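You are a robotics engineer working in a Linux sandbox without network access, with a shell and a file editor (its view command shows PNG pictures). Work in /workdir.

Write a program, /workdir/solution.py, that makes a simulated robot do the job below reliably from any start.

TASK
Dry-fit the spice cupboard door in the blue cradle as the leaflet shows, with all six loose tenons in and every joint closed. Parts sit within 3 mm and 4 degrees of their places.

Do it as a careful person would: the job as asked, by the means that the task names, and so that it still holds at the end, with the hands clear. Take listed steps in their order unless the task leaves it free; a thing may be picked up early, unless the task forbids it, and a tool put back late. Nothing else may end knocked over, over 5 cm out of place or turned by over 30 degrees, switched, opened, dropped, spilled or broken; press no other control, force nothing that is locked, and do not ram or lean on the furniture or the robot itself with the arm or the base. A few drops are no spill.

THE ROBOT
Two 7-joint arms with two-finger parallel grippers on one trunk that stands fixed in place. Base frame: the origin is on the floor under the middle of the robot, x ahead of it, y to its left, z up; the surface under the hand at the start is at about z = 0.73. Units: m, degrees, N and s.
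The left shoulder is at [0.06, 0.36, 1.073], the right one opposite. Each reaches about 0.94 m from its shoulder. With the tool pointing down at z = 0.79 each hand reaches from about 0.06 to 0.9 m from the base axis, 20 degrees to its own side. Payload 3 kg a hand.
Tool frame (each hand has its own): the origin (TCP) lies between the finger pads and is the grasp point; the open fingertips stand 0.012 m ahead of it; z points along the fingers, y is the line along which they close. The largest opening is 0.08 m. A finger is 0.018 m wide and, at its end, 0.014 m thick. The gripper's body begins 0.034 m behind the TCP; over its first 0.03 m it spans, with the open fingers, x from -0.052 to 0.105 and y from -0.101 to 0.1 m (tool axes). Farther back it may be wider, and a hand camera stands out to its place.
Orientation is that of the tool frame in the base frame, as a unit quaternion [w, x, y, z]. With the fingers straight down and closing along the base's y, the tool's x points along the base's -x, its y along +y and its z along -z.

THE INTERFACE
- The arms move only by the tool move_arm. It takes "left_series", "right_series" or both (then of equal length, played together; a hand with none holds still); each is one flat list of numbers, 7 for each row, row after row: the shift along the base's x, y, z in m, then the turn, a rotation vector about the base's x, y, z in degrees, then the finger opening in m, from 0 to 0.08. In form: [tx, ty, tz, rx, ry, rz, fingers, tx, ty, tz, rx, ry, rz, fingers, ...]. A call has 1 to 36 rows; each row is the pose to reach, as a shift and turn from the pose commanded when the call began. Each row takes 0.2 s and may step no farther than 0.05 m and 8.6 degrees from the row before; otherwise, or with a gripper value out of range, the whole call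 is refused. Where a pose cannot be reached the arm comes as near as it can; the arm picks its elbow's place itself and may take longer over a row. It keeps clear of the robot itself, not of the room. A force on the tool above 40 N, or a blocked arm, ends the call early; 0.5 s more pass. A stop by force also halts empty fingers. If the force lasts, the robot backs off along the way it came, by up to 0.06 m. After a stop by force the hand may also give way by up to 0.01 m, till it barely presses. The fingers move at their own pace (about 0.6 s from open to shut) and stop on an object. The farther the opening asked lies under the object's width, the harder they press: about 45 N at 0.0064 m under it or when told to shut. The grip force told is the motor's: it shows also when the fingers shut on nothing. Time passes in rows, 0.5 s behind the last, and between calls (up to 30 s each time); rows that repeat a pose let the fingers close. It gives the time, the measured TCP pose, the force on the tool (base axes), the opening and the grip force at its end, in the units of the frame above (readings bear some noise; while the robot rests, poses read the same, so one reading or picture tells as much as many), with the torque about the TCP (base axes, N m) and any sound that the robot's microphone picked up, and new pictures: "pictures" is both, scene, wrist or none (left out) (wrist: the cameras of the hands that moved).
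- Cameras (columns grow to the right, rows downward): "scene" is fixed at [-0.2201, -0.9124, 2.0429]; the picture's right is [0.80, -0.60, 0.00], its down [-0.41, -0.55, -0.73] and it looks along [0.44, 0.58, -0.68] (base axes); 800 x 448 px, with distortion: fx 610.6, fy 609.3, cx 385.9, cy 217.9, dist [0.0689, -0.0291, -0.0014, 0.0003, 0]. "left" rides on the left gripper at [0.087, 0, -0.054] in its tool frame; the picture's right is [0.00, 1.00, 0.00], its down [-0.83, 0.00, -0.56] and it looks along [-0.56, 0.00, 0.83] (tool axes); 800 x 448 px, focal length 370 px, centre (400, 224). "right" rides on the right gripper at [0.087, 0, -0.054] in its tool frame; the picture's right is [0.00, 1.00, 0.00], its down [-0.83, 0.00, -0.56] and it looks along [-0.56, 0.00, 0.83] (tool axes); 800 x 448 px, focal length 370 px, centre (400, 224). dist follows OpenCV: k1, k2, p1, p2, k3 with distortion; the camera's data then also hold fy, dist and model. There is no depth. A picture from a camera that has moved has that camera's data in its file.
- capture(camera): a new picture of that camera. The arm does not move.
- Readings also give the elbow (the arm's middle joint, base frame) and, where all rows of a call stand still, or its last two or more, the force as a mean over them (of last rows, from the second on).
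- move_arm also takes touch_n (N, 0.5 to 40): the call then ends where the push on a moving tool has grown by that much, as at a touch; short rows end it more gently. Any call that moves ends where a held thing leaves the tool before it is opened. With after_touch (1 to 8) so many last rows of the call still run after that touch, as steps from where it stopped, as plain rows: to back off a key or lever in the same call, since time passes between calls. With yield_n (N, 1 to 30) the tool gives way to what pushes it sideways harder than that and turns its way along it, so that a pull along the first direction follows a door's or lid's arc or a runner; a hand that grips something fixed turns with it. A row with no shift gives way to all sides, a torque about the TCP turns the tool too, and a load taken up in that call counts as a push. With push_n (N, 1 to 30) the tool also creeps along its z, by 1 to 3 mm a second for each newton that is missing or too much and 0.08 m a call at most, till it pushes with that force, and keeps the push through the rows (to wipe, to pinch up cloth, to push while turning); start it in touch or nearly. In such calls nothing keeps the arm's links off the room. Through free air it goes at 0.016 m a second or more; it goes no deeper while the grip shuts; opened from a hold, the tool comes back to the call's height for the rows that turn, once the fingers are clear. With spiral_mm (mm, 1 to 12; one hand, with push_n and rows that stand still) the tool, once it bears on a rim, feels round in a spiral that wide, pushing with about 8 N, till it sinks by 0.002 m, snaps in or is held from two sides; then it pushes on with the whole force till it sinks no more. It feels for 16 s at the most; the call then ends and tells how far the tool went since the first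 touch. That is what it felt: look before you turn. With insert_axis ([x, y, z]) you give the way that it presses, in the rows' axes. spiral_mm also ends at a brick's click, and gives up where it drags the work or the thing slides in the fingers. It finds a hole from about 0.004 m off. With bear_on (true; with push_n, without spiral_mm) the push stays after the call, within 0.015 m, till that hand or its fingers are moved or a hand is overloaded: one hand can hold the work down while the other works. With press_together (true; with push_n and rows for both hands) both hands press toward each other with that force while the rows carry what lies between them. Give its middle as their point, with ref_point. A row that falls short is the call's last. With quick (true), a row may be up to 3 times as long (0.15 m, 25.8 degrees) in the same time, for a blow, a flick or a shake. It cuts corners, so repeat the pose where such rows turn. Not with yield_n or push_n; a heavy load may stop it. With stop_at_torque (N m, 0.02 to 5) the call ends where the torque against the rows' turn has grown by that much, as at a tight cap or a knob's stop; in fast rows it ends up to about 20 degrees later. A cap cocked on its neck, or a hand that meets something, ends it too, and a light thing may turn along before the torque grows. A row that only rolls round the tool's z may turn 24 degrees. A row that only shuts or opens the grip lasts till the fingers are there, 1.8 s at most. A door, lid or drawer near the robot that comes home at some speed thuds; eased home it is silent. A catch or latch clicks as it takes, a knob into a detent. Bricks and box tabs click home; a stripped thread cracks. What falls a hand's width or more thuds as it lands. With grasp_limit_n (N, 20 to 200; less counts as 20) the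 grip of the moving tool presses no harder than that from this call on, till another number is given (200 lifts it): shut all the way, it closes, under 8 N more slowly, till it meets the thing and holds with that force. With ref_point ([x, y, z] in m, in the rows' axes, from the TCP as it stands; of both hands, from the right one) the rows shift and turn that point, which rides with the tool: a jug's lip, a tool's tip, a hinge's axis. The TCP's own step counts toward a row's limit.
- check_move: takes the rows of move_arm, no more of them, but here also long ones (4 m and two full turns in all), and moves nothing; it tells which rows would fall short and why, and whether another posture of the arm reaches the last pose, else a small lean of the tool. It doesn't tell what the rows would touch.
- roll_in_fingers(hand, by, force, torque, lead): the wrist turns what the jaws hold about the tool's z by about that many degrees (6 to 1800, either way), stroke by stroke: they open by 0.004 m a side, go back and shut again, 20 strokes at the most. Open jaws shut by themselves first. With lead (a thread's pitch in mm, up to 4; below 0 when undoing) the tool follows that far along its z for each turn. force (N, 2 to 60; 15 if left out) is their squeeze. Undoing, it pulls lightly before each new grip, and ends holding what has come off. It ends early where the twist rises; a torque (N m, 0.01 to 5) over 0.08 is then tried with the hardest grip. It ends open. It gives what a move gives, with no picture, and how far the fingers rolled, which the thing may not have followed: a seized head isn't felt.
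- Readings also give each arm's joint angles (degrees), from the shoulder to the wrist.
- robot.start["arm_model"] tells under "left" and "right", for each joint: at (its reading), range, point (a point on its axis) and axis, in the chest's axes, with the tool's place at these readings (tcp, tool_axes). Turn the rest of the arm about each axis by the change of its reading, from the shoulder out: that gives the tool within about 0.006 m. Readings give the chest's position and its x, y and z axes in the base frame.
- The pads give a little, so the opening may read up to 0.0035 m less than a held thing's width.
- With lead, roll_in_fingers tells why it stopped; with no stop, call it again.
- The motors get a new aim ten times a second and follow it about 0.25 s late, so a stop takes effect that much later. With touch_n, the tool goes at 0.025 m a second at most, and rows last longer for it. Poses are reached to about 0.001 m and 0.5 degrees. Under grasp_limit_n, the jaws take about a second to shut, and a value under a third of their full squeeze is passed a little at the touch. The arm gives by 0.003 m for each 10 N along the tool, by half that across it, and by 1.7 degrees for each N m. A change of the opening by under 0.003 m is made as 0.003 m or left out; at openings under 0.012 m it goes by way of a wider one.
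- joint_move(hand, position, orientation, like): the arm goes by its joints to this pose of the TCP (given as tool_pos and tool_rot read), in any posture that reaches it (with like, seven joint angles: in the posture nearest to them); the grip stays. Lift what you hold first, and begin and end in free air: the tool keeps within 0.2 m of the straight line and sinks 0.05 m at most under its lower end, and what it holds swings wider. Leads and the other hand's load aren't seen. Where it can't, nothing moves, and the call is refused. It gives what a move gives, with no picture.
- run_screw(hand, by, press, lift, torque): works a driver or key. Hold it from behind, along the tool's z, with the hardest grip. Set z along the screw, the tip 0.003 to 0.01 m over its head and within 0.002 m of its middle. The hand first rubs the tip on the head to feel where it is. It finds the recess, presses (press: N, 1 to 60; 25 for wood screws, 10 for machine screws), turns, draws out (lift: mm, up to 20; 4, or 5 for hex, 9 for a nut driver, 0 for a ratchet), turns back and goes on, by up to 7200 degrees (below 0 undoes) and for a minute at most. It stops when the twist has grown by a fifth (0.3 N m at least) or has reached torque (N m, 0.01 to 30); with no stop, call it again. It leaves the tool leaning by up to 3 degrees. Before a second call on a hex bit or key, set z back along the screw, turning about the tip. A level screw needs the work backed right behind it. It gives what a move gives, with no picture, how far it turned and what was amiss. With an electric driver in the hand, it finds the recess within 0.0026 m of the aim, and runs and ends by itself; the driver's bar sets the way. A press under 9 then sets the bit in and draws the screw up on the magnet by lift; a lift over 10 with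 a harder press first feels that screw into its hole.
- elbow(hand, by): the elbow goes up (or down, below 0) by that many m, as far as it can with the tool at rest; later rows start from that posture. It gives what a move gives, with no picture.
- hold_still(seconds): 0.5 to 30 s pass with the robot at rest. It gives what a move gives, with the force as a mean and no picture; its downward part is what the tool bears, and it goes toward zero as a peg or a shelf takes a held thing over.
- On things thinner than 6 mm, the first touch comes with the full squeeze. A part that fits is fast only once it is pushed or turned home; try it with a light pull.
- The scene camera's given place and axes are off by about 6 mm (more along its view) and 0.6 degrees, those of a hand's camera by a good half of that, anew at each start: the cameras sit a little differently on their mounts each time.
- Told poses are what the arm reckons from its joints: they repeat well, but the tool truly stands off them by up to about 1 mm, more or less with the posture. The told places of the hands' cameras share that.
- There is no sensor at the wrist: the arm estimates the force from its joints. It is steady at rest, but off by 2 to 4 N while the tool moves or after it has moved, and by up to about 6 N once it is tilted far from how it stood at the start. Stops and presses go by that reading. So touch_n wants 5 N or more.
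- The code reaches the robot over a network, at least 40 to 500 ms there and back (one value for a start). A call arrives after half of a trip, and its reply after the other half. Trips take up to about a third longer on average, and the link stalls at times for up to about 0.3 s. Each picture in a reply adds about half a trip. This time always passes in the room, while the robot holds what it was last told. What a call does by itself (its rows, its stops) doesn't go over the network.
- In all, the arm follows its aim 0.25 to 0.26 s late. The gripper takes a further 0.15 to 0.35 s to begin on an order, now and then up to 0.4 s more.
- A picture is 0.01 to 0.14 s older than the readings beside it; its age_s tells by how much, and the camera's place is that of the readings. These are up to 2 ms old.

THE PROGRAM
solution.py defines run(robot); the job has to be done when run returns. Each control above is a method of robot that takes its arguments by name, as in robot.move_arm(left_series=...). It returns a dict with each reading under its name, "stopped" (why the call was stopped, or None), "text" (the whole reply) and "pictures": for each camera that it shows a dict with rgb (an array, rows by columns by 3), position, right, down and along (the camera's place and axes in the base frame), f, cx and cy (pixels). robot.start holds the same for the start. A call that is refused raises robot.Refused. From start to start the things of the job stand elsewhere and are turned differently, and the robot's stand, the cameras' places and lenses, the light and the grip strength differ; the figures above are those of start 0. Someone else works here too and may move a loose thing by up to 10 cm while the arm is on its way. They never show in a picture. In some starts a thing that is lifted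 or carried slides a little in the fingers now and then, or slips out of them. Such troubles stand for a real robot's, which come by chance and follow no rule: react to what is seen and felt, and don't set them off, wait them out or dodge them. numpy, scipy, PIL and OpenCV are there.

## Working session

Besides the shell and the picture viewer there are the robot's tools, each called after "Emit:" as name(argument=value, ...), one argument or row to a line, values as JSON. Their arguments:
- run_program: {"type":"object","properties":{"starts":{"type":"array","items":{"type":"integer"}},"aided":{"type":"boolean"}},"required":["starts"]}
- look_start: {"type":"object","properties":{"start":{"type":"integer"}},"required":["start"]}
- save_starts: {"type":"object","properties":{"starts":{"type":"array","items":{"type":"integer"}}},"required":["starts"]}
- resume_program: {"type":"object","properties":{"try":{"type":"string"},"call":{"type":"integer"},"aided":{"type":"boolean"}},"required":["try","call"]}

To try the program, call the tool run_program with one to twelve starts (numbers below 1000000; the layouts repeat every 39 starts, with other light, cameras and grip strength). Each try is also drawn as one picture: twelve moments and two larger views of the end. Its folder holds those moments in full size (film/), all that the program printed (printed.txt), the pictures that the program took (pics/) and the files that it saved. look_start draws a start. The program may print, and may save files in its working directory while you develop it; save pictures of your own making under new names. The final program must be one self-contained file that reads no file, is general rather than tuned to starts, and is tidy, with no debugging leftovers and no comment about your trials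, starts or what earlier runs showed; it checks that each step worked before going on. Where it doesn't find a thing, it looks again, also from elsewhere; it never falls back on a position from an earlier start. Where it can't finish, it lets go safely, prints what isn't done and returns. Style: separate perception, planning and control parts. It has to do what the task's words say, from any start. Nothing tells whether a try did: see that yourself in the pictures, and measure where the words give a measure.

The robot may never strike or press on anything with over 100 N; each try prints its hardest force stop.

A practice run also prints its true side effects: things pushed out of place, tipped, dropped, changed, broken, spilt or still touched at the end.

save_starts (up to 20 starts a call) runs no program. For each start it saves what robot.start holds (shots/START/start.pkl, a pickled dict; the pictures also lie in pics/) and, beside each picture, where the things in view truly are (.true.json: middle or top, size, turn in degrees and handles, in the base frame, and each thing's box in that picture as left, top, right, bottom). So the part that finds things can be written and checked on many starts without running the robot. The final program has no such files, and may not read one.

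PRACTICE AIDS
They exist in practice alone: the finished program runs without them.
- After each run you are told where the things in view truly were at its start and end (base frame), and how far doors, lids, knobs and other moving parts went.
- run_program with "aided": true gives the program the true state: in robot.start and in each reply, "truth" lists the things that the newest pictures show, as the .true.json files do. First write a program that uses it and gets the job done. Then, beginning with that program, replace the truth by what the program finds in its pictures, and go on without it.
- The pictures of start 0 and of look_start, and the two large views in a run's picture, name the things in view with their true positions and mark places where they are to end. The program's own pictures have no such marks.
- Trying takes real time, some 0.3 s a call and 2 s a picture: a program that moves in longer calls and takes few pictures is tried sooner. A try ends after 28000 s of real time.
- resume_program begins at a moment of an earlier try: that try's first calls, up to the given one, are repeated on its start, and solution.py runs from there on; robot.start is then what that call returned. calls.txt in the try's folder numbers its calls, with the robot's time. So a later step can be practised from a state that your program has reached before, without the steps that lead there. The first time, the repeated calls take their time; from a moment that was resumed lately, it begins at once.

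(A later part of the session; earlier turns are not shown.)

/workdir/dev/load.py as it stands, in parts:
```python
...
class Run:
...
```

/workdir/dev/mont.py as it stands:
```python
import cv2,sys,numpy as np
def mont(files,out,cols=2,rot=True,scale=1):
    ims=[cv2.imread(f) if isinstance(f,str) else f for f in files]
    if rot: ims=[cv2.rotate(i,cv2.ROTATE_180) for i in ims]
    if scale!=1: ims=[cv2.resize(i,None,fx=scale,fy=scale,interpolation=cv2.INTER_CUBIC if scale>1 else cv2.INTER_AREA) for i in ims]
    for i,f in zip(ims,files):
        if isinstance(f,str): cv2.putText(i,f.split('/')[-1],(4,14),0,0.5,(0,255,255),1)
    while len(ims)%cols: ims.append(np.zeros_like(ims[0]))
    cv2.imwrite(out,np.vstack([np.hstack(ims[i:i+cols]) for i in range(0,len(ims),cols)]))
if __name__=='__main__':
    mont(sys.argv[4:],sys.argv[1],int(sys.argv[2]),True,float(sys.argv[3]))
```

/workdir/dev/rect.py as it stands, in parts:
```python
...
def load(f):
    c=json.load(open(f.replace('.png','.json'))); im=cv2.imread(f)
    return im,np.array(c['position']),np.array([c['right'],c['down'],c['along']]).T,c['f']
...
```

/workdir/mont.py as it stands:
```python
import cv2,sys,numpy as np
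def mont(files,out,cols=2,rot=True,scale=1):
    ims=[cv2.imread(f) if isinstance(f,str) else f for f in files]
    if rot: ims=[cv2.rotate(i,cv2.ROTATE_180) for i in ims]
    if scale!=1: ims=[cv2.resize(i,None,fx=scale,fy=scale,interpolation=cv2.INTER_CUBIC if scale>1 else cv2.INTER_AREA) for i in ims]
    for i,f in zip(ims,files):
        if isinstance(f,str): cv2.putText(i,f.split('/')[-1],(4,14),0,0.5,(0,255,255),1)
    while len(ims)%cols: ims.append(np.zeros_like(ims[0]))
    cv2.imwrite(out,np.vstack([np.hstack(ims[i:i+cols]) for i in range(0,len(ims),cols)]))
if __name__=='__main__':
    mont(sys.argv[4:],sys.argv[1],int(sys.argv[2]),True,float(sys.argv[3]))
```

```bash
cd /workdir; grep -E "MISHAP|search|NOTE|===|catch|Traceback|truth new" runs/017_start121/log.txt | sed -E 's/ +/ /g; s/clock.*//; s/the commanded pose.*//' | cut -c1-200
```

```text
 26 search 11 views 26s [('twin rail', [-189.0, 225.0, 63.0], 103, 0, ' err[-0.2 0.2 0.7] yaw-0 tilt0'), ('end rail', [57.0, 248.0, 63.0], -56, 0, ' err[0.2 0.3 0.9] yaw+0 tilt0'), ('end rail', [18.0,
 27 === bottom stile at [-190.3 -0. 26.9] -> bottom stile [ 0. 0. 34.5] by left tool [-90. 0. -0.] grasp [0. 0. 8.5] open 42/20/20 cost 0.0 
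 49 === tenon at [-180. -245. 24.] -> lower left tenon [ 0. 141. 56.] by left tool [-90. 0. 0.] grasp [ 0. 0. 15.7] open 30/8/8 cost 0.0 
 54 MISHAP the left arm was stopped: stopped in row 5 (left hand): the held thing left the tool; 
 54 NOTE recover tenon held [('l', array([-180., -244., 75.]), 0.0)] 
 72 search 7 views 9s [('tenon', [-180.0, -244.0, 24.0], 88, 0, ' err[ 0.4 1. -0. ] yaw-2 tilt0')] missing []
 72 === tenon at [-125.1 -244.8 24. ] -> lower left tenon [ 0. 141. 56.] by left tool [-89.9 -0.1 0.1] grasp [ 0. 0. 15.7] open 30/8/8 cost 0.8 
 79 NOTE test drop tenon at [-73.3 -83.6 176.7]
 83 truth new: loose tenon [-108. -177. 12.] 154.0 90
 95 MISHAP the lower left tenon isn't in its place
 95 NOTE recover tenon [('l', array([ 1., 140., 105.]), 0.0)] 
111 search 7 views 6s [] missing ['tenon']
124 search 6 views 5s [('tenon', [-108.0, -178.0, 13.0], 155, 90, ' err[ 0.3 -0.7 0.6] yaw+1 tilt90')] missing []
124 NOTE planning 11s 
124 === tenon at [-107.7 -177.7 12.6] -> a free spot [-180. -180. 11.] by left tool [-25.9 0.5 0.5] grasp [11. 1. 0.] open 58/44/40 cost 4.8 
153 search 7 views 9s [('tenon', [-179.0, -181.0, 12.0], -70, 90, ' err[-0.1 0.3 0.6] yaw-67 tilt90')] missing []
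154 === tenon at [-179.1 -180.7 11.6] -> the other hand [-150. -112.7 240. ] by right tool [10.1 10. 0.2] grasp [ 8.1 0. -10. ] open 30/8/8 cost 1.4 
159 NOTE hand over tenon to lower middle tenon at [-150. -112.7 240. ] axes [ 0. 0.6 -0.8] [ 0. -0.6 -0.8]
165 catch tenon 50/1.00 moved [ 0. 0.3 0.7 -0.2 0.7 0. ] err[-0.7 0. 0.6] yaw-0 tilt40
167 catch tenon 60/1.00 moved [-0.2 0.1 0.3 -0.1 0. 0.2] err[-0.6 0.4 0.7] yaw-0 tilt40
191 === tenon at [-180. -292.2 24. ] -> lower left tenon [ 0. 141. 56.] by left tool [-89.8 0. -0.2] grasp [ 0. 0. 15.7] open 30/8/8 cost 0.0 
197 NOTE test drop tenon at [-153.6 -230.4 176.4]
201 truth new: loose tenon [-154. -230. 39.] -90.0 0
213 MISHAP the lower left tenon isn't in its place
213 NOTE recover tenon [('l', array([ 1., 142., 106.]), 0.0)] 
229 search 7 views 6s [('tenon', [147.0, 166.0, 13.0], -142, 74, '')] missing []
229 NOTE planning 14s 
229 === tenon at [147.3 165.8 13.4] -> a free spot [-60. 390. 11.] by left tool [ 7.9 -8.2 16.5] grasp [17.2 1. 0. ] open 67/59/40 cost 14.0 
232 catch tenon 61/0.61 moved [-0.9 0.3 0.5 3.1 -1.1 -9.7] 
233 MISHAP the left hand has met something
233 NOTE recover tenon [('l', array([138., 161., 30.]), 66.6)] 
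240 search 2 views 2s [('tenon', [153.0, 168.0, 15.0], -152, 76, '')] missing []
240 NOTE planning 24s 
240 === tenon at [153.5 167.9 14.5] -> a free spot [-60. 390. 11.] by left tool [ 5.9 -16.6 14.6] grasp [9.1 0. 0. ] open 67/45/40 cost 7.1 
242 catch tenon 64/0.80 moved [-3.2 -5. -3. 5. -0.8 -1.8] 
244 MISHAP the fingers didn't close on the tenon
244 NOTE recover tenon [('l', array([145., 163., 14.]), 0.0)] 
263 search 7 views 5s [('tenon', [81.0, 521.0, 74.0], 179, 45, '')] missing []
263 === end rail at [ 18.2 351.5 62.8] -> a free spot [-140. 420. 62.5] by left tool [-34.3 10. 0.2] grasp [ 0. 0. 49.9] open 42/20/20 cost 1.4 
281 truth new: end rail [-141. 420. 62.] 90.0 0
281 === tenon at [ 81.4 520.4 73. ] -> lower left tenon [ 0. 141. 56.] by left tool [176.8 -1.5 -42.7] grasp [ 0. 0. 15.7] open 30/8/8 cost 2.9 
286 catch tenon 54/0.59 moved [ 4.3 -2.7 1.2 0.8 -1.2 2.6] 
288 MISHAP the fingers didn't close on the tenon
288 NOTE recover tenon [('l', array([ 77., 511., 89.]), 0.0)] 
294 MISHAP the left hand doesn't get to its place
299 MISHAP the left hand doesn't get to its place
300 search 2 views 2s [('tenon', [-49.0, 541.0, 206.0], -154, 78, '')] missing []
300 === tenon at [-49.2 540.6 205.7] -> lower left tenon [ 0. 141. 56.] by left tool [ 25.6 -28.6 76.4] grasp [ 0. 0. 15.7] open 30/8/8 cost 2.7 
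305 MISHAP the left hand doesn't get to its place
305 NOTE recover tenon [('l', array([ 32., 490., 230.]), 30.0)] 
308 MISHAP the left hand doesn't get to its place
321 search 6 views 5s [('tenon', [175.0, 581.0, -9.0], 1, 83, '')] missing []
321 NOTE planning 9s 
321 === tenon at [-180.2 -339.5 24.1] -> lower left tenon [ 0. 141. 56.] by left tool [-89.6 -10. 0.1] grasp [ 0. 0. 17.1] open 30/8/8 cost 2.3 
350 NOTE planning 9s 
350 === tenon at [-124.9 -292.2 24.1] -> lower right tenon [ 0. -141. 56.] by left tool [-89.8 -10. -0.4] grasp [ 0. 0. 17.1] open 30/8/8 cost 1.0 
376 === end rail at [ 57.2 248. 62.9] -> left rail [ 0. 141. 119.5] by left tool [-55.9 0. 0. ] grasp [ 0. 0. 48.5] open 42/20/20 cost 0.0 
384 NOTE test drop end rail at [ 53.4 240.7 178.7]
388 truth new: end rail [ 53. 241. 62.] -58.0 0
400 MISHAP the left rail isn't in its place
400 NOTE recover end rail [('l', array([ -1., 137., 213.]), 0.0)] 
416 search 7 views 7s [('end rail', [54.0, 241.0, 63.0], -59, 0, ' err[0.7 0.1 0.9] yaw-1 tilt0')] missing []
416 === end rail at [ 53.7 241.1 62.9] -> left rail [ 0. 141. 119.5] by left tool [-58.7 0. 0.1] grasp [ 0. 0. 48.5] open 42/20/20 cost 0.6 
443 === end rail at [-141. 420.3 63. ] -> right rail [ 0. -141. 119.5] by left tool [-90.3 -10. 0. ] grasp [ 0. 0. 49.9] open 42/20/20 cost 1.1 
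470 === twin rail at [-189.7 224.6 62.7] -> middle rail [ 0. 0. 119.5] by left tool [-77.3 0.1 0. ] grasp [ 0. 0. 48.5] open 42/20/20 cost 0.0 
499 === panel at [ -11.9 -290.7 73. ] -> the other opening [ 0. -70.5 118. ] by right tool [ 89.1 -20. 0.4] grasp [ 0. 0. 57.4] open 28/6/6 cost 2.9 
501 catch panel 127/0.99 moved [ 1.8 0.7 0.1 -3.8 -0.3 0.7] err[-0.1 1.2 0.1] yaw-0 tilt3
519 === panel at [ -0.8 -70.2 118. ] -> left panel [ 0. 70.5 118. ] by left tool [-89.9 -0. 0.1] grasp [ 0. 0. 55.] open 28/6/6 cost 0.0 
544 === panel at [ 46.9 -290. 73. ] -> right panel [ 0. -70.5 118. ] by right tool [ 91.3 -19.9 -3.1] grasp [ 0. 0. 57.4] open 28/6/6 cost 2.9 
568 NOTE planning 8s 
569 === tenon at [-180. -244.7 24.3] -> upper left tenon [ 0. 141. 181.] by left tool [-90.5 0. -0. ] grasp [ 0. 0. 15.7] open 30/8/8 cost 0.0 
572 MISHAP the left hand has met something
572 NOTE recover tenon [('l', array([-170., -250., 66.]), 31.9)] 
578 truth new: loose tenon [-131. -230. 23.] -91.0 90
590 search 7 views 9s [('tenon', [-131.0, -230.0, 24.0], 88, 83, ' err[-0.1 -0.4 1.2] yaw-1 tilt90')] missing []
590 NOTE planning 9s 
591 === tenon at [-131.1 -230.4 24.2] -> the other hand [-210. -112.7 170. ] by right tool [178. -13.1 2.1] grasp [ 0. 11.6 0. ] open 44/22/22 cost 1.5 
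597 NOTE hand over tenon to upper left tenon at [-210. -112.7 170. ] axes [ 0.2 0.8 -0.5] [ 0.2 -0.8 -0.5]
604 catch tenon 36/1.00 moved [ 0.8 -0.6 0.3 -0.1 -0.3 -0.1] err[-0.1 0.3 0.7] yaw-0 tilt130
606 catch tenon 44/0.98 moved [ 0.3 -0.5 0.1 0.5 -0.1 -0. ] err[0.3 0.6 0.5] yaw-0 tilt130
631 === tenon at [-125.1 -339.5 24.2] -> upper middle tenon [ 0. 0. 181.] by left tool [-89.3 -9.8 -0. ] grasp [ 0. 0. 17.1] open 30/8/8 cost 2.3 
633 MISHAP the left hand doesn't get to its place
633 NOTE recover tenon [('l', array([ -78., -153., 250.]), 30.0)] 
651 search 7 views 8s [('tenon', [-125.0, -339.0, 24.0], 90, 0, ' err[ 0.1 -0.1 -0.1] yaw-0 tilt0')] missing []
651 NOTE planning 8s 
653 === tenon at [-124.9 -339.1 23.9] -> upper middle tenon [ 0. 0. 181.] by left tool [-90.4 -10. -0. ] grasp [ 0. 0. 17.1] open 30/8/8 cost 2.6 
662 MISHAP the left arm was stopped: stopped in row 5 (left hand): the held thing left the tool; 
662 NOTE recover tenon held [('l', array([-125., -340., 76.]), 0.0)] 
682 search 7 views 8s [('tenon', [-125.0, -338.0, 24.0], 89, 0, ' err[ 0.1 0.6 -0. ] yaw-1 tilt0')] missing []
682 NOTE planning 9s 
684 === tenon at [-124.9 -338.4 24. ] -> upper middle tenon [ 0. 0. 181.] by left tool [-91.1 -10. -0. ] grasp [ 0. 0. 17.1] open 30/8/8 cost 2.8 
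688 catch tenon 45/0.96 moved [ 0.5 0.1 0.4 0.2 -0. -0.8] err[-0.3 0.3 0.4] yaw-1 tilt0
713 NOTE planning 26s none
713 NOTE impasse there is no way to get the upper right tenon into place
```

```bash
cd /workdir && cat dev/show.py; awk '$1>=568 && $1<=574 || ($1>=631 && $1<=636) {p=1} $1 ~ /^[0-9]+$/ && !($1>=568 && $1<=574 || $1>=631 && $1<=636) {p=0} p' runs/017_start121/log.txt | sed -E 's/ +/ /g' | cut -c1-330; python3 - <<'EOF'
exec(open('/workdir/dev/load.py').read())
r=Run('017_start121')
np.set_printoptions(precision=0)
for n in [27,28,50,51,192,193,283,284,285,294,305,308,322,323,351,352,377,566,567,568,569,570,571,572,573,631,632,633,634,654,655,656]:
    name,kw,rep=r.log['calls'][n-1]; print(n,list(kw)[0][:1],len(list(kw.values())[0])//7,(np.array(rep['left_tool_pos'])-r.origin)*1000,np.array(rep['left_joint angles']),np.array(rep['left_contact_force']))
print(np.array(r.log['start']['arm_model']['left']['range']))
EOF
```

```text
import sys,glob,re
d=glob.glob('/workdir/runs/%s*'%sys.argv[1])[0]; a,b=int(sys.argv[2]),int(sys.argv[3]); n=0
for l in open(d+'/log.txt'):
    m=re.match(r'\s{0,2}(\d+) ',l)
    if m: n=int(m.group(1))
    if a<=n<=b: print(re.sub(r' +',' ',l.rstrip())[:170])
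568 look r tcp[ -1. -70.6 232.2] arm[ 0.2 -0.4 -1.8] kit 591/0.93
 panel 54/1.00 at[ -0.7 -70.6 118. ] moved[-0. 0.1 0. -0. 0. 0.1] err[ 0.3 -1.6 0. ] yaw-0 tilt0
568 NOTE planning 8s 
569 === tenon at [-180. -244.7 24.3] -> upper left tenon [ 0. 141. 181.] by left tool [-90.5 0. -0. ] grasp [ 0. 0. 15.7] open 30/8/8 cost 0.0 clock 1186.9 real 1416
571 look l tcp[-180.1 -244.6 85.5] arm[ 0.1 -0.1 -0.5] kit 745/0.82
 tenon 18/0.89 at[-179.9 -244.6 24.3] moved[ 0.1 -0.1 0. 0. 0. 0.7] err[ 0.1 -0.6 0.3] yaw+0 tilt0
572 MISHAP the left hand has met something
572 NOTE recover tenon [('l', array([-170., -250., 66.]), 31.9)] clock 1195.2
573 grip 44 gap 47.5 force 9.9
631 look l tcp[ -0.5 141.7 251.9] arm[-0. -0.4 -0.2] kit 800/0.87
 end rail 121/1.00 at[ -0.6 140.8 120.3] moved[0.3 0. 0.1 0. 0. 0.2] err[ 0.4 -0.2 1.3] yaw-0 tilt0
 tenon 13/0.92 at[ -0.9 140.5 181.2] moved[-0.3 0.2 0.2 -0.8 -0.3 -0.1] err[ 0.1 -0.5 0.2] yaw-0 tilt179
 low: panel(0,68) 35/0.46
631 === tenon at [-125.1 -339.5 24.2] -> upper middle tenon [ 0. 0. 181.] by left tool [-89.3 -9.8 -0. ] grasp [ 0. 0. 17.1] open 30/8/8 cost 2.3 clock 1332.1 real 1597
633 MISHAP the left hand doesn't get to its place
633 NOTE recover tenon [('l', array([ -78., -153., 250.]), 30.0)] clock 1343.7
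634 grip 42 gap 42.0 force 0.0
27 r 18 [-395.  390.  381.] [-26. -45.  -1. 152.  -1.  74. -71.] [-2.  0. -1.]
28 l 21 [-190.    0.   81.] [  3.  26.  23. 127. -20.  29. -49.] [-1.  0. -0.]
50 l 10 [-180. -246.   86.] [ 27.  47.  22.  89. -22.  48. -33.] [-2.  1. -1.]
51 l 1 [-180. -245.   86.] [ 27.  47.  22.  89. -22.  48. -33.] [-1.  1. -1.]
192 l 15 [-180. -292.   85.] [ 78.  62. -44.  76.  45.  60. -63.] [-1. -0.  0.]
193 l 1 [-180. -292.   85.] [ 78.  61. -44.  76.  45.  60. -63.] [-1. -0. -0.]
283 l 24 [ -5. 458. 195.] [  -4.   74.  -49.   25.   38.  114. -105.] [-2. -1. -3.]
284 l 8 [  9. 462. 116.] [  -7.   71.  -16.   36.   -1.   98. -113.] [-4. -2. -1.]
285 l 18 [ 78. 480. 117.] [   9.   62.  -29.   68.  -21.   51. -176.] [-1. -1. -2.]
294 l 7 [ 67. 475. 284.] [   1.   69.  -34.   24.   -6.   96. -172.] [-3. -1. -2.]
305 l 24 [ 32. 490. 229.] [ -0.  72. -38.  27.   4. 101. -92.] [-2. -1. -2.]
308 l 5 [ 32. 485. 238.] [ -0.  71. -38.  26.   4. 102. -92.] [-2. -1. -3.]
322 l 24 [-156. -188.  416.] [ 60.  18. -25.  86.  11.  70. -23.] [-1.  1. -1.]
323 l 15 [-180. -340.   88.] [ 58.  55. -13.  74.  23.  46. -54.] [-1.  1. -1.]
351 l 19 [-124. -291.   87.] [ 52.  56. -13.  72.  24.  49. -60.] [-2. -1.  1.]
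352 l 1 [-124. -291.   87.] [ 52.  56. -13.  72.  24.  49. -60.] [-2. -1.  1.]
377 l 15 [ 57. 249. 156.] [ 22.  48. -30.  79.  25.  60. -68.] [-1.  1. -0.]
566 r 3 [-211.   78.  386.] [ 28. -23.  -9. 143.   6.  35. -20.] [ 0.  3. -0.]
567 r 3 [-211.   78.  386.] [ 28. -23.  -9. 143.   6.  35. -20.] [ 0.  3. -0.]
568 r 1 [-211.   78.  386.] [ 28. -23.  -9. 143.   6.  35. -20.] [ 0.  3. -0.]
569 r 21 [-210.   78.  385.] [ 28. -23.  -9. 143.   6.  35. -20.] [1. 1. 0.]
570 l 23 [-180. -245.   85.] [ 43.  44.   2.  90.  -2.  46. -45.] [-0. -0. -0.]
571 l 1 [-180. -244.   86.] [ 43.  44.   2.  90.  -2.  46. -45.] [-1. -0. -0.]
572 l 7 [-169. -250.   66.] [ 46.  47.  -1.  89.  -2.  41. -44.] [ 6. -5. 37.]
573 l 1 [-165. -245.   61.] [ 46.  48.  -1.  89.  -2.  41. -43.] [16.  1. 28.]
631 l 1 [  0. 142. 251.] [ 137.  -62. -100.   87.  -61.   83.  -50.] [ 0. -1. -2.]
632 l 19 [ -77. -152.  251.] [164. -76. -90.  80. -73.  87. -26.] [-1.  1. -2.]
633 l 8 [ -78. -152.  250.] [164. -76. -90.  80. -73.  87. -26.] [-0.  1. -1.]
634 l 1 [ -77. -152.  250.] [164. -76. -90.  80. -73.  87. -26.] [-1.  1. -2.]
654 l 24 [-130. -323.  381.] [ 48.  56. -11.  27.  16.  91. -46.] [-1. -0. -0.]
655 l 5 [-130. -324.  213.] [ 49.  49.  -6.  64.  13.  61. -50.] [-0.  1. -0.]
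656 l 5 [-125. -338.   87.] [ 49.  63.  -6.  57.  15.  54. -52.] [-1.  1.  1.]
[[-164.  164.]
 [ -99.   99.]
 [-164.  164.]
 [   6.  174.]
 [-164.  164.]
 [ -33.  179.]
 [-209.  119.]]
```

```bash
cd /workdir; ls; wc -l src/*.py; cat build.sh; ls runs | tail -20
```

```text
all.txt
build.sh
dev
mont.py
pics
runs
shots
solution.py
src
start0
v
   167 src/a_geometry.py
   127 src/b_kit.py
   360 src/c_fit.py
   266 src/d_find.py
   211 src/d_scene.py
   625 src/e_plan.py
   158 src/f_arm.py
   436 src/g_job.py
  2350 total
#!/bin/bash
# ./build.sh final | ./build.sh ['{drops}']
cd /workdir
if [ "$1" = final ]; then cat src/*.py > solution.py; else cat src/*.py dev/tail.py | sed "s/^#DROPS#/_DROPS = ${1:-dict()}/" > solution.py; fi
python3 -c "import ast;ast.parse(open('solution.py').read())" && wc -l solution.py
013_start104
013_start105
013_start106
013_start107
014_start108
014_start109
014_start110
014_start111
014_start112
014_start113
014_start114
014_start115
014_start116
014_start118
015_start0
016_start119
016_start120
017_start121
017_start123
017_start124
```

```bash
cd /workdir; cat src/a_geometry.py src/b_kit.py
```

```text
"""Dry-fit the spice cupboard door in the blue cradle, in the order of the leaflet.

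The file has four parts: geometry (shapes of the kit), perception (fitting those
shapes to the hand cameras' pictures), planning (grasps, reach, clearance) and
control (arm moves and the job itself).

Poses of things are kept in the kit frame: origin on the board under the middle
of the cradle, x away from the robot, y along the cradle to the left, z up.
Lengths are in m, angles in degrees unless a name says otherwise.
"""
import itertools
from contextlib import suppress

import cv2
import numpy as np
from scipy.spatial import cKDTree
from scipy.spatial.transform import Rotation

# =============================================================================
# Geometry
# =============================================================================

MM = 0.001
DEG = np.pi / 180
X, Y, Z = np.eye(3)


def rotation(rotvec):
    return Rotation.from_rotvec(np.array(rotvec, float)).as_matrix()


def rotvec_of(matrix):
    return Rotation.from_matrix(matrix).as_rotvec()


def turn(axis, degrees):
    return rotation(axis * degrees * DEG)


def unit(v):
    return v / np.maximum(np.linalg.norm(v, axis=-1, keepdims=True), 1e-12)


def first(things):
    return next(filter(None, things), None)


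class Pose:
    """A rigid transform; `a @ b` chains two of them and `a(points)` maps points."""

    def __init__(self, t=(0, 0, 0), R=None):
        self.t = np.array(t, float)
        self.R = np.eye(3) if R is None else np.array(R, float)

    def __matmul__(self, other):
        return Pose(self.R @ other.t + self.t, self.R @ other.R)

    def __call__(self, points):
        return np.asarray(points) @ self.R.T + self.t

    @property
    def inv(self):
        return Pose(-self.R.T @ self.t, self.R.T)

    @property
    def yaw(self):
        return np.arctan2(self.R[1, 0], self.R[0, 0]) / DEG

    @property
    def lean(self):
        """Angle between this pose's z axis and the vertical."""
        return np.arccos(np.clip(self.R[2, 2], -1, 1)) / DEG

    def shifted(self, by):
        return Pose(self.t + by, self.R)

    def nudged(self, step):
        """Moved by a shift and a turn (radians), both in its own axes."""
        return self @ Pose(step[:3], rotation(step[3:]))

    def step_to(self, other):
        rel = self.inv @ other
        return np.r_[rel.t, rotvec_of(rel.R)]


def upright(x, y, z, yaw=0.0):
    return Pose((x, y, z), turn(Z, yaw))


class Shape:
    """Straight edges (to match pictures) and solid boxes (for hiding and clearance).

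    An edge holds its two ends, the normals of the two faces that meet there and
    its rounding radius. The builders take millimetres.
    """

    def __init__(self):
        self.edges = np.zeros((0, 4, 3))
        self.radii = np.zeros(0)
        self.boxes = np.zeros((0, 2, 3))

    @property
    def vagueness(self):
        """How far from its place each edge may appear: rounded ones, and feet in their own shadow, the most."""
        foot = (np.abs(self.edges[:, :2, 2]).max(1) < 1.5 * MM) & (self.edges[:, 2:, 2].min(1) < -0.9)
        return 0.04 * MM + 0.12 * self.radii + 0.5 * MM * foot

    def edge(self, a, b, n1, n2, radius=0.0):
        row = [np.array(a) * MM, np.array(b) * MM, n1, n2]
        self.edges = np.concatenate([self.edges, [row]])
        self.radii = np.append(self.radii, radius * MM)

    def solid(self, xs, ys, zs):
        box = np.sort(np.array([xs, ys, zs], float), axis=1).T * MM
        self.boxes = np.concatenate([self.boxes, [box]])
        return self

    def prism(self, outline, axis, span, radius=0.0):
        """Edges of an outline, given in the two axes that follow `axis`, drawn out along it."""
        w, u, v = np.roll(np.eye(3), -axis, axis=0)
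        corners = np.array([a * u + b * v for a, b in outline])
        following = np.roll(corners, -1, axis=0)
        sense = np.sign(np.cross(corners, following).sum(axis=0) @ w)
        normals = unit(np.cross(following - corners, w)) * sense
        low, high = sorted(span)
        for i, (a, b) in enumerate(zip(corners, following)):
            self.edge(a + low * w, b + low * w, normals[i], -w, radius)
            self.edge(a + high * w, b + high * w, normals[i], w, radius)
            if np.cross(normals[i - 1], normals[i]) @ w * sense > 0:
                self.edge(a + low * w, a + high * w, normals[i - 1], normals[i], radius)
        return self

    def block(self, xs, ys, zs, radius=0.0):
        (x0, x1), (y0, y1), span = [(min(s) + radius, max(s) - radius) for s in (xs, ys, zs)]
        self.prism([(x0, y0), (x1, y0), (x1, y1), (x0, y1)], 2, span, radius)
        return self.solid(*[(min(s) + radius / 2, max(s) - radius / 2) for s in (xs, ys, zs)])

    def line(self, a, b, z):
        """An edge drawn on a level face: the top face if z is above zero, else the bottom."""
        up = Z * np.sign(z)
        self.edge((*a, z), (*b, z), up, up)

    def mouth(self, x, y, size_x, size_y, z):
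        """The rim of a rectangular pocket."""
        corners = [(x + i * size_x / 2, y + j * size_y / 2) for i, j in ((-1, -1), (1, -1), (1, 1), (-1, 1))]
        for a, b in zip(corners, corners[1:] + corners[:1]):
            self.line(a, b, z)
        return self


class Boxes:
    """A set of turned boxes, made from pairs of a pose and the boxes that stand at it."""

    def __init__(self, *groups):
        self.centres = np.concatenate([pose(boxes.mean(1)) for pose, boxes in groups])
        self.axes = np.concatenate([np.tile(pose.R.T, (len(boxes), 1, 1)) for pose, boxes in groups])
        self.halves = np.concatenate([(boxes[:, 1] - boxes[:, 0]) / 2 for _, boxes in groups])

    def clearance(self, other):
        """A lower bound of the distance to another set; negative if the two overlap."""
        mine, theirs = np.broadcast_arrays(self.axes[:, None], other.axes[None])
        crossed = np.cross(mine[:, :, :, None], theirs[:, :, None]).reshape(*mine.shape[:2], 9, 3)
        tests = np.concatenate([mine, theirs, unit(crossed + 1e-9)], axis=2).swapaxes(-1, -2)
        apart = np.abs((self.centres[:, None] - other.centres)[:, :, None] @ tests)
        extent = self.halves[:, None, None] @ np.abs(mine @ tests) + other.halves[:, None] @ np.abs(theirs @ tests)
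        return (apart - extent).max(-1).min()


SIZES = {kind: np.array(size) * MM for kind, size in {
    "bottom stile": (330, 20, 45), "top stile": (330, 20, 45),
    "end rail": (48, 20, 125), "twin rail": (48, 20, 125),
    "tenon": (22, 8, 40), "panel": (104, 6, 138)}.items()}
RAILS = ("end rail", "twin rail")
GRIP_DEPTHS = {kind: 16.3 * MM if kind == "tenon" else 26 * MM for kind in SIZES}
JOINTS = (141, 0, -141)
MORTISE_LENGTH, MORTISE_WIDTH, GROOVE_WIDTH, GROOVE_DEPTH = 23, 8.5, 7, 8
BOARD_X, BOARD_Y, BOARD_THICKNESS = (-250, 130), (-460, 460), 9
TENON_POCKETS = list(itertools.product((-180, -125), (-245, -292, -339)))
PANEL_SLOTS = [(-10, -290), (50, -290)]
STILE_NOTCHES = {"bottom stile": -190, "top stile": -120}
RACK_FLOOR = 4
TABLE_HEIGHT = 0.73
LEAFLET_LEAN = Pose(R=turn(Y, 28))


def inset(points):
    """How far points lie inside the board's outline."""
    low, high = np.array([BOARD_X, BOARD_Y]).T * MM
    return np.minimum(points[..., :2] - low, high - points[..., :2]).min(-1)


def kit_shape():
    """The board with the cradle and the racks that are fixed on it."""
    kit = Shape().block((-50, 50), (-185, 185), (0, 12), 1)
    for end in (-1, 1):
        for side in (-1, 1):
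            cheek = [(12, side * 10.7), (31, side * 10.7), (36, side * 13.4), (36, side * 24), (12, side * 32)]
            kit.prism(cheek, 1, (end * 80, end * 130)).solid((side * 10.7, side * 25), (end * 80, end * 130), (12, 33))
        stop = [(end * y, z) for y, z in ((166, 12), (166, 31), (170, 36), (182, 36), (182, 12))]
        kit.prism(stop, 0, (-20, 20)).solid((-20, 20), (end * 166, end * 182), (12, 33))
        teeth = ((-215, -201), (-179, -131), (-109, -95))
        comb = [(z, x) for left, right in teeth for z, x in ((RACK_FLOOR, left), (18, left), (18, right), (RACK_FLOOR, right))]
        kit.prism([(0, -215), *comb[1:-1], (0, -95)], 1, (end * 98, end * 122))
        for xs, top in [((-215, -95), RACK_FLOOR)] + [(xs, 18) for xs in teeth]:
            kit.solid(xs, (end * 98, end * 122), (0, top))
    kit.block((-170, 10), (230, 310), (0, 32))
    for x in (-15, -80, -145):
        kit.mouth(x, 270, 22.4, 50.4, 32)
    kit.block((-28, 68), (-358, -222), (0, 28))
    for x, y in PANEL_SLOTS:
        kit.mouth(x, y, 8.4, 107, 28)
    kit.block((-200, -105), (-364, -220), (0, 19))
    for x, y in TENON_POCKETS:
        kit.mouth(x, y, 10.4, 24.4, 19)
    kit.mouth(np.mean(BOARD_X), 0, np.ptp(BOARD_X), np.ptp(BOARD_Y), 0.01)
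    return kit.solid(BOARD_X, BOARD_Y, (-BOARD_THICKNESS, 0))


def stile_shape(groove_face):
    """A stile with its groove and mortises on top (1) or underneath (-1)."""
    top, floor = 22.5 * groove_face, (22.5 - GROOVE_DEPTH) * groove_face
    long, wide, groove = MORTISE_LENGTH / 2, MORTISE_WIDTH / 2, GROOVE_WIDTH / 2
    stile = Shape().prism([(-165, -10), (165, -10), (165, 10), (-165, 10)], 2, (-22.5, 22.5))
    stile.solid((-165, 165), (-10, 10), (-top, floor))
    for side in (-1, 1):
        stile.solid((-165, 165), (side * groove, side * 10), (floor, top))
        stile.solid((side * (JOINTS[0] + long), side * 165), (-10, 10), (floor, top))
        stile.line((side * (JOINTS[0] + long), -wide), (side * (JOINTS[0] + long), wide), top)
        for joint in JOINTS:
            stile.line((joint - long, side * wide), (joint + long, side * wide), top)
        for x in (long, JOINTS[0] - long):
            stile.line((side * x, -groove), (side * x, groove), floor)
        for end in (-1, 1):
            stile.line((end * long, side * groove), (end * (JOINTS[0] - long), side * groove), top)
    return stile


def rail_shape(grooved):
    """A rail with a mortise in each end and a groove in the edges listed (1 for +x, -1 for -x)."""
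    rail, outline, groove, floor = Shape(), [], GROOVE_WIDTH / 2, 24 - GROOVE_DEPTH
    for side in (1, -1):
        notch = [(24, -groove), (floor, -groove), (floor, groove), (24, groove)] if side in grooved else []
        outline += [(side * x, side * y) for x, y in [(24, -10), *notch, (24, 10)]]
        rail.solid((-24, 24), (side * groove, side * 10), (-62.5, 62.5))
        rail.mouth(0, 0, MORTISE_LENGTH, MORTISE_WIDTH, side * 62.5)
    rail.solid((-floor if -1 in grooved else -24, floor), (-10, 10), (-62.5, 62.5))
    return rail.prism(outline, 2, (-62.5, 62.5))


def fingertip_shape():
    """The lines that a hand camera sees on its own fully open fingers, in the tool frame."""
    lines = [((41.5, 8.1), (52, 8.1)), ((41, -6.9), (49, -6.9)), ((49.1, 8.1), (49.1, -6.9)), ((53.9, 4), (54, -8))]
    fingertips = Shape()
    for side, line in itertools.product((-1, 1), lines):
        fingertips.edge(*[(9.45, side * y, z) for y, z in line], X, X)
    return fingertips


SHAPES = {
    "kit": kit_shape(), "fingertips": fingertip_shape(),
    "leaflet": Shape().solid((0, 100), (-290, 290), (0, 305)), "label": Shape().solid((-246, -223), (317, 445), (0, 2)),
    "bottom stile": stile_shape(1), "top stile": stile_shape(-1),
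    "end rail": rail_shape((1,)), "twin rail": rail_shape((1, -1)),
    "tenon": Shape().block((-11, 11), (-4, 4), (-20, 20), 2.2),
    "panel": Shape().block((-52, 52), (-3, 3), (-69, 69), 2)}
HALF_TURNS = [Pose(R=np.diag(signs)) for signs in ((1, 1, 1), (-1, -1, 1), (1, -1, -1), (-1, 1, -1))]
SYMMETRIES = {kind: HALF_TURNS[:2] if "stile" in kind else HALF_TURNS[::2] if kind == "end rail" else HALF_TURNS
              for kind in SIZES}
"""The half turns that leave a part looking as it did."""


def bounds(kind):
    return np.array([[-SIZES[kind] / 2, SIZES[kind] / 2]])


def corners(kind):
    return np.array(list(itertools.product(*bounds(kind)[0].T)))


def mismatch(pose, other, kind, symmetries):
    """How far the corners of a part lie apart between two poses, but for these symmetries."""
    points = corners(kind)
    return min(np.linalg.norm((pose @ half_turn)(points) - other(points), axis=1).max() for half_turn in symmetries)


def standing(kind, x, y, floor, yaw=90.0):
    """The pose of a part that stands on a floor; millimetres."""
    return upright(x * MM, y * MM, floor * MM + SIZES[kind][2] / 2, yaw)


RACK_PLACES = ([("tenon", standing("tenon", x, y, RACK_FLOOR)) for x, y in TENON_POCKETS]
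               + [("panel", standing("panel", x, y, RACK_FLOOR)) for x, y in PANEL_SLOTS]
               + [(kind, standing(kind, x, 0, RACK_FLOOR)) for kind, x in STILE_NOTCHES.items()])
RACK_DEPTHS = {"tenon": 15 * MM, "panel": 24 * MM, "bottom stile": 14 * MM, "top stile": 14 * MM}
```

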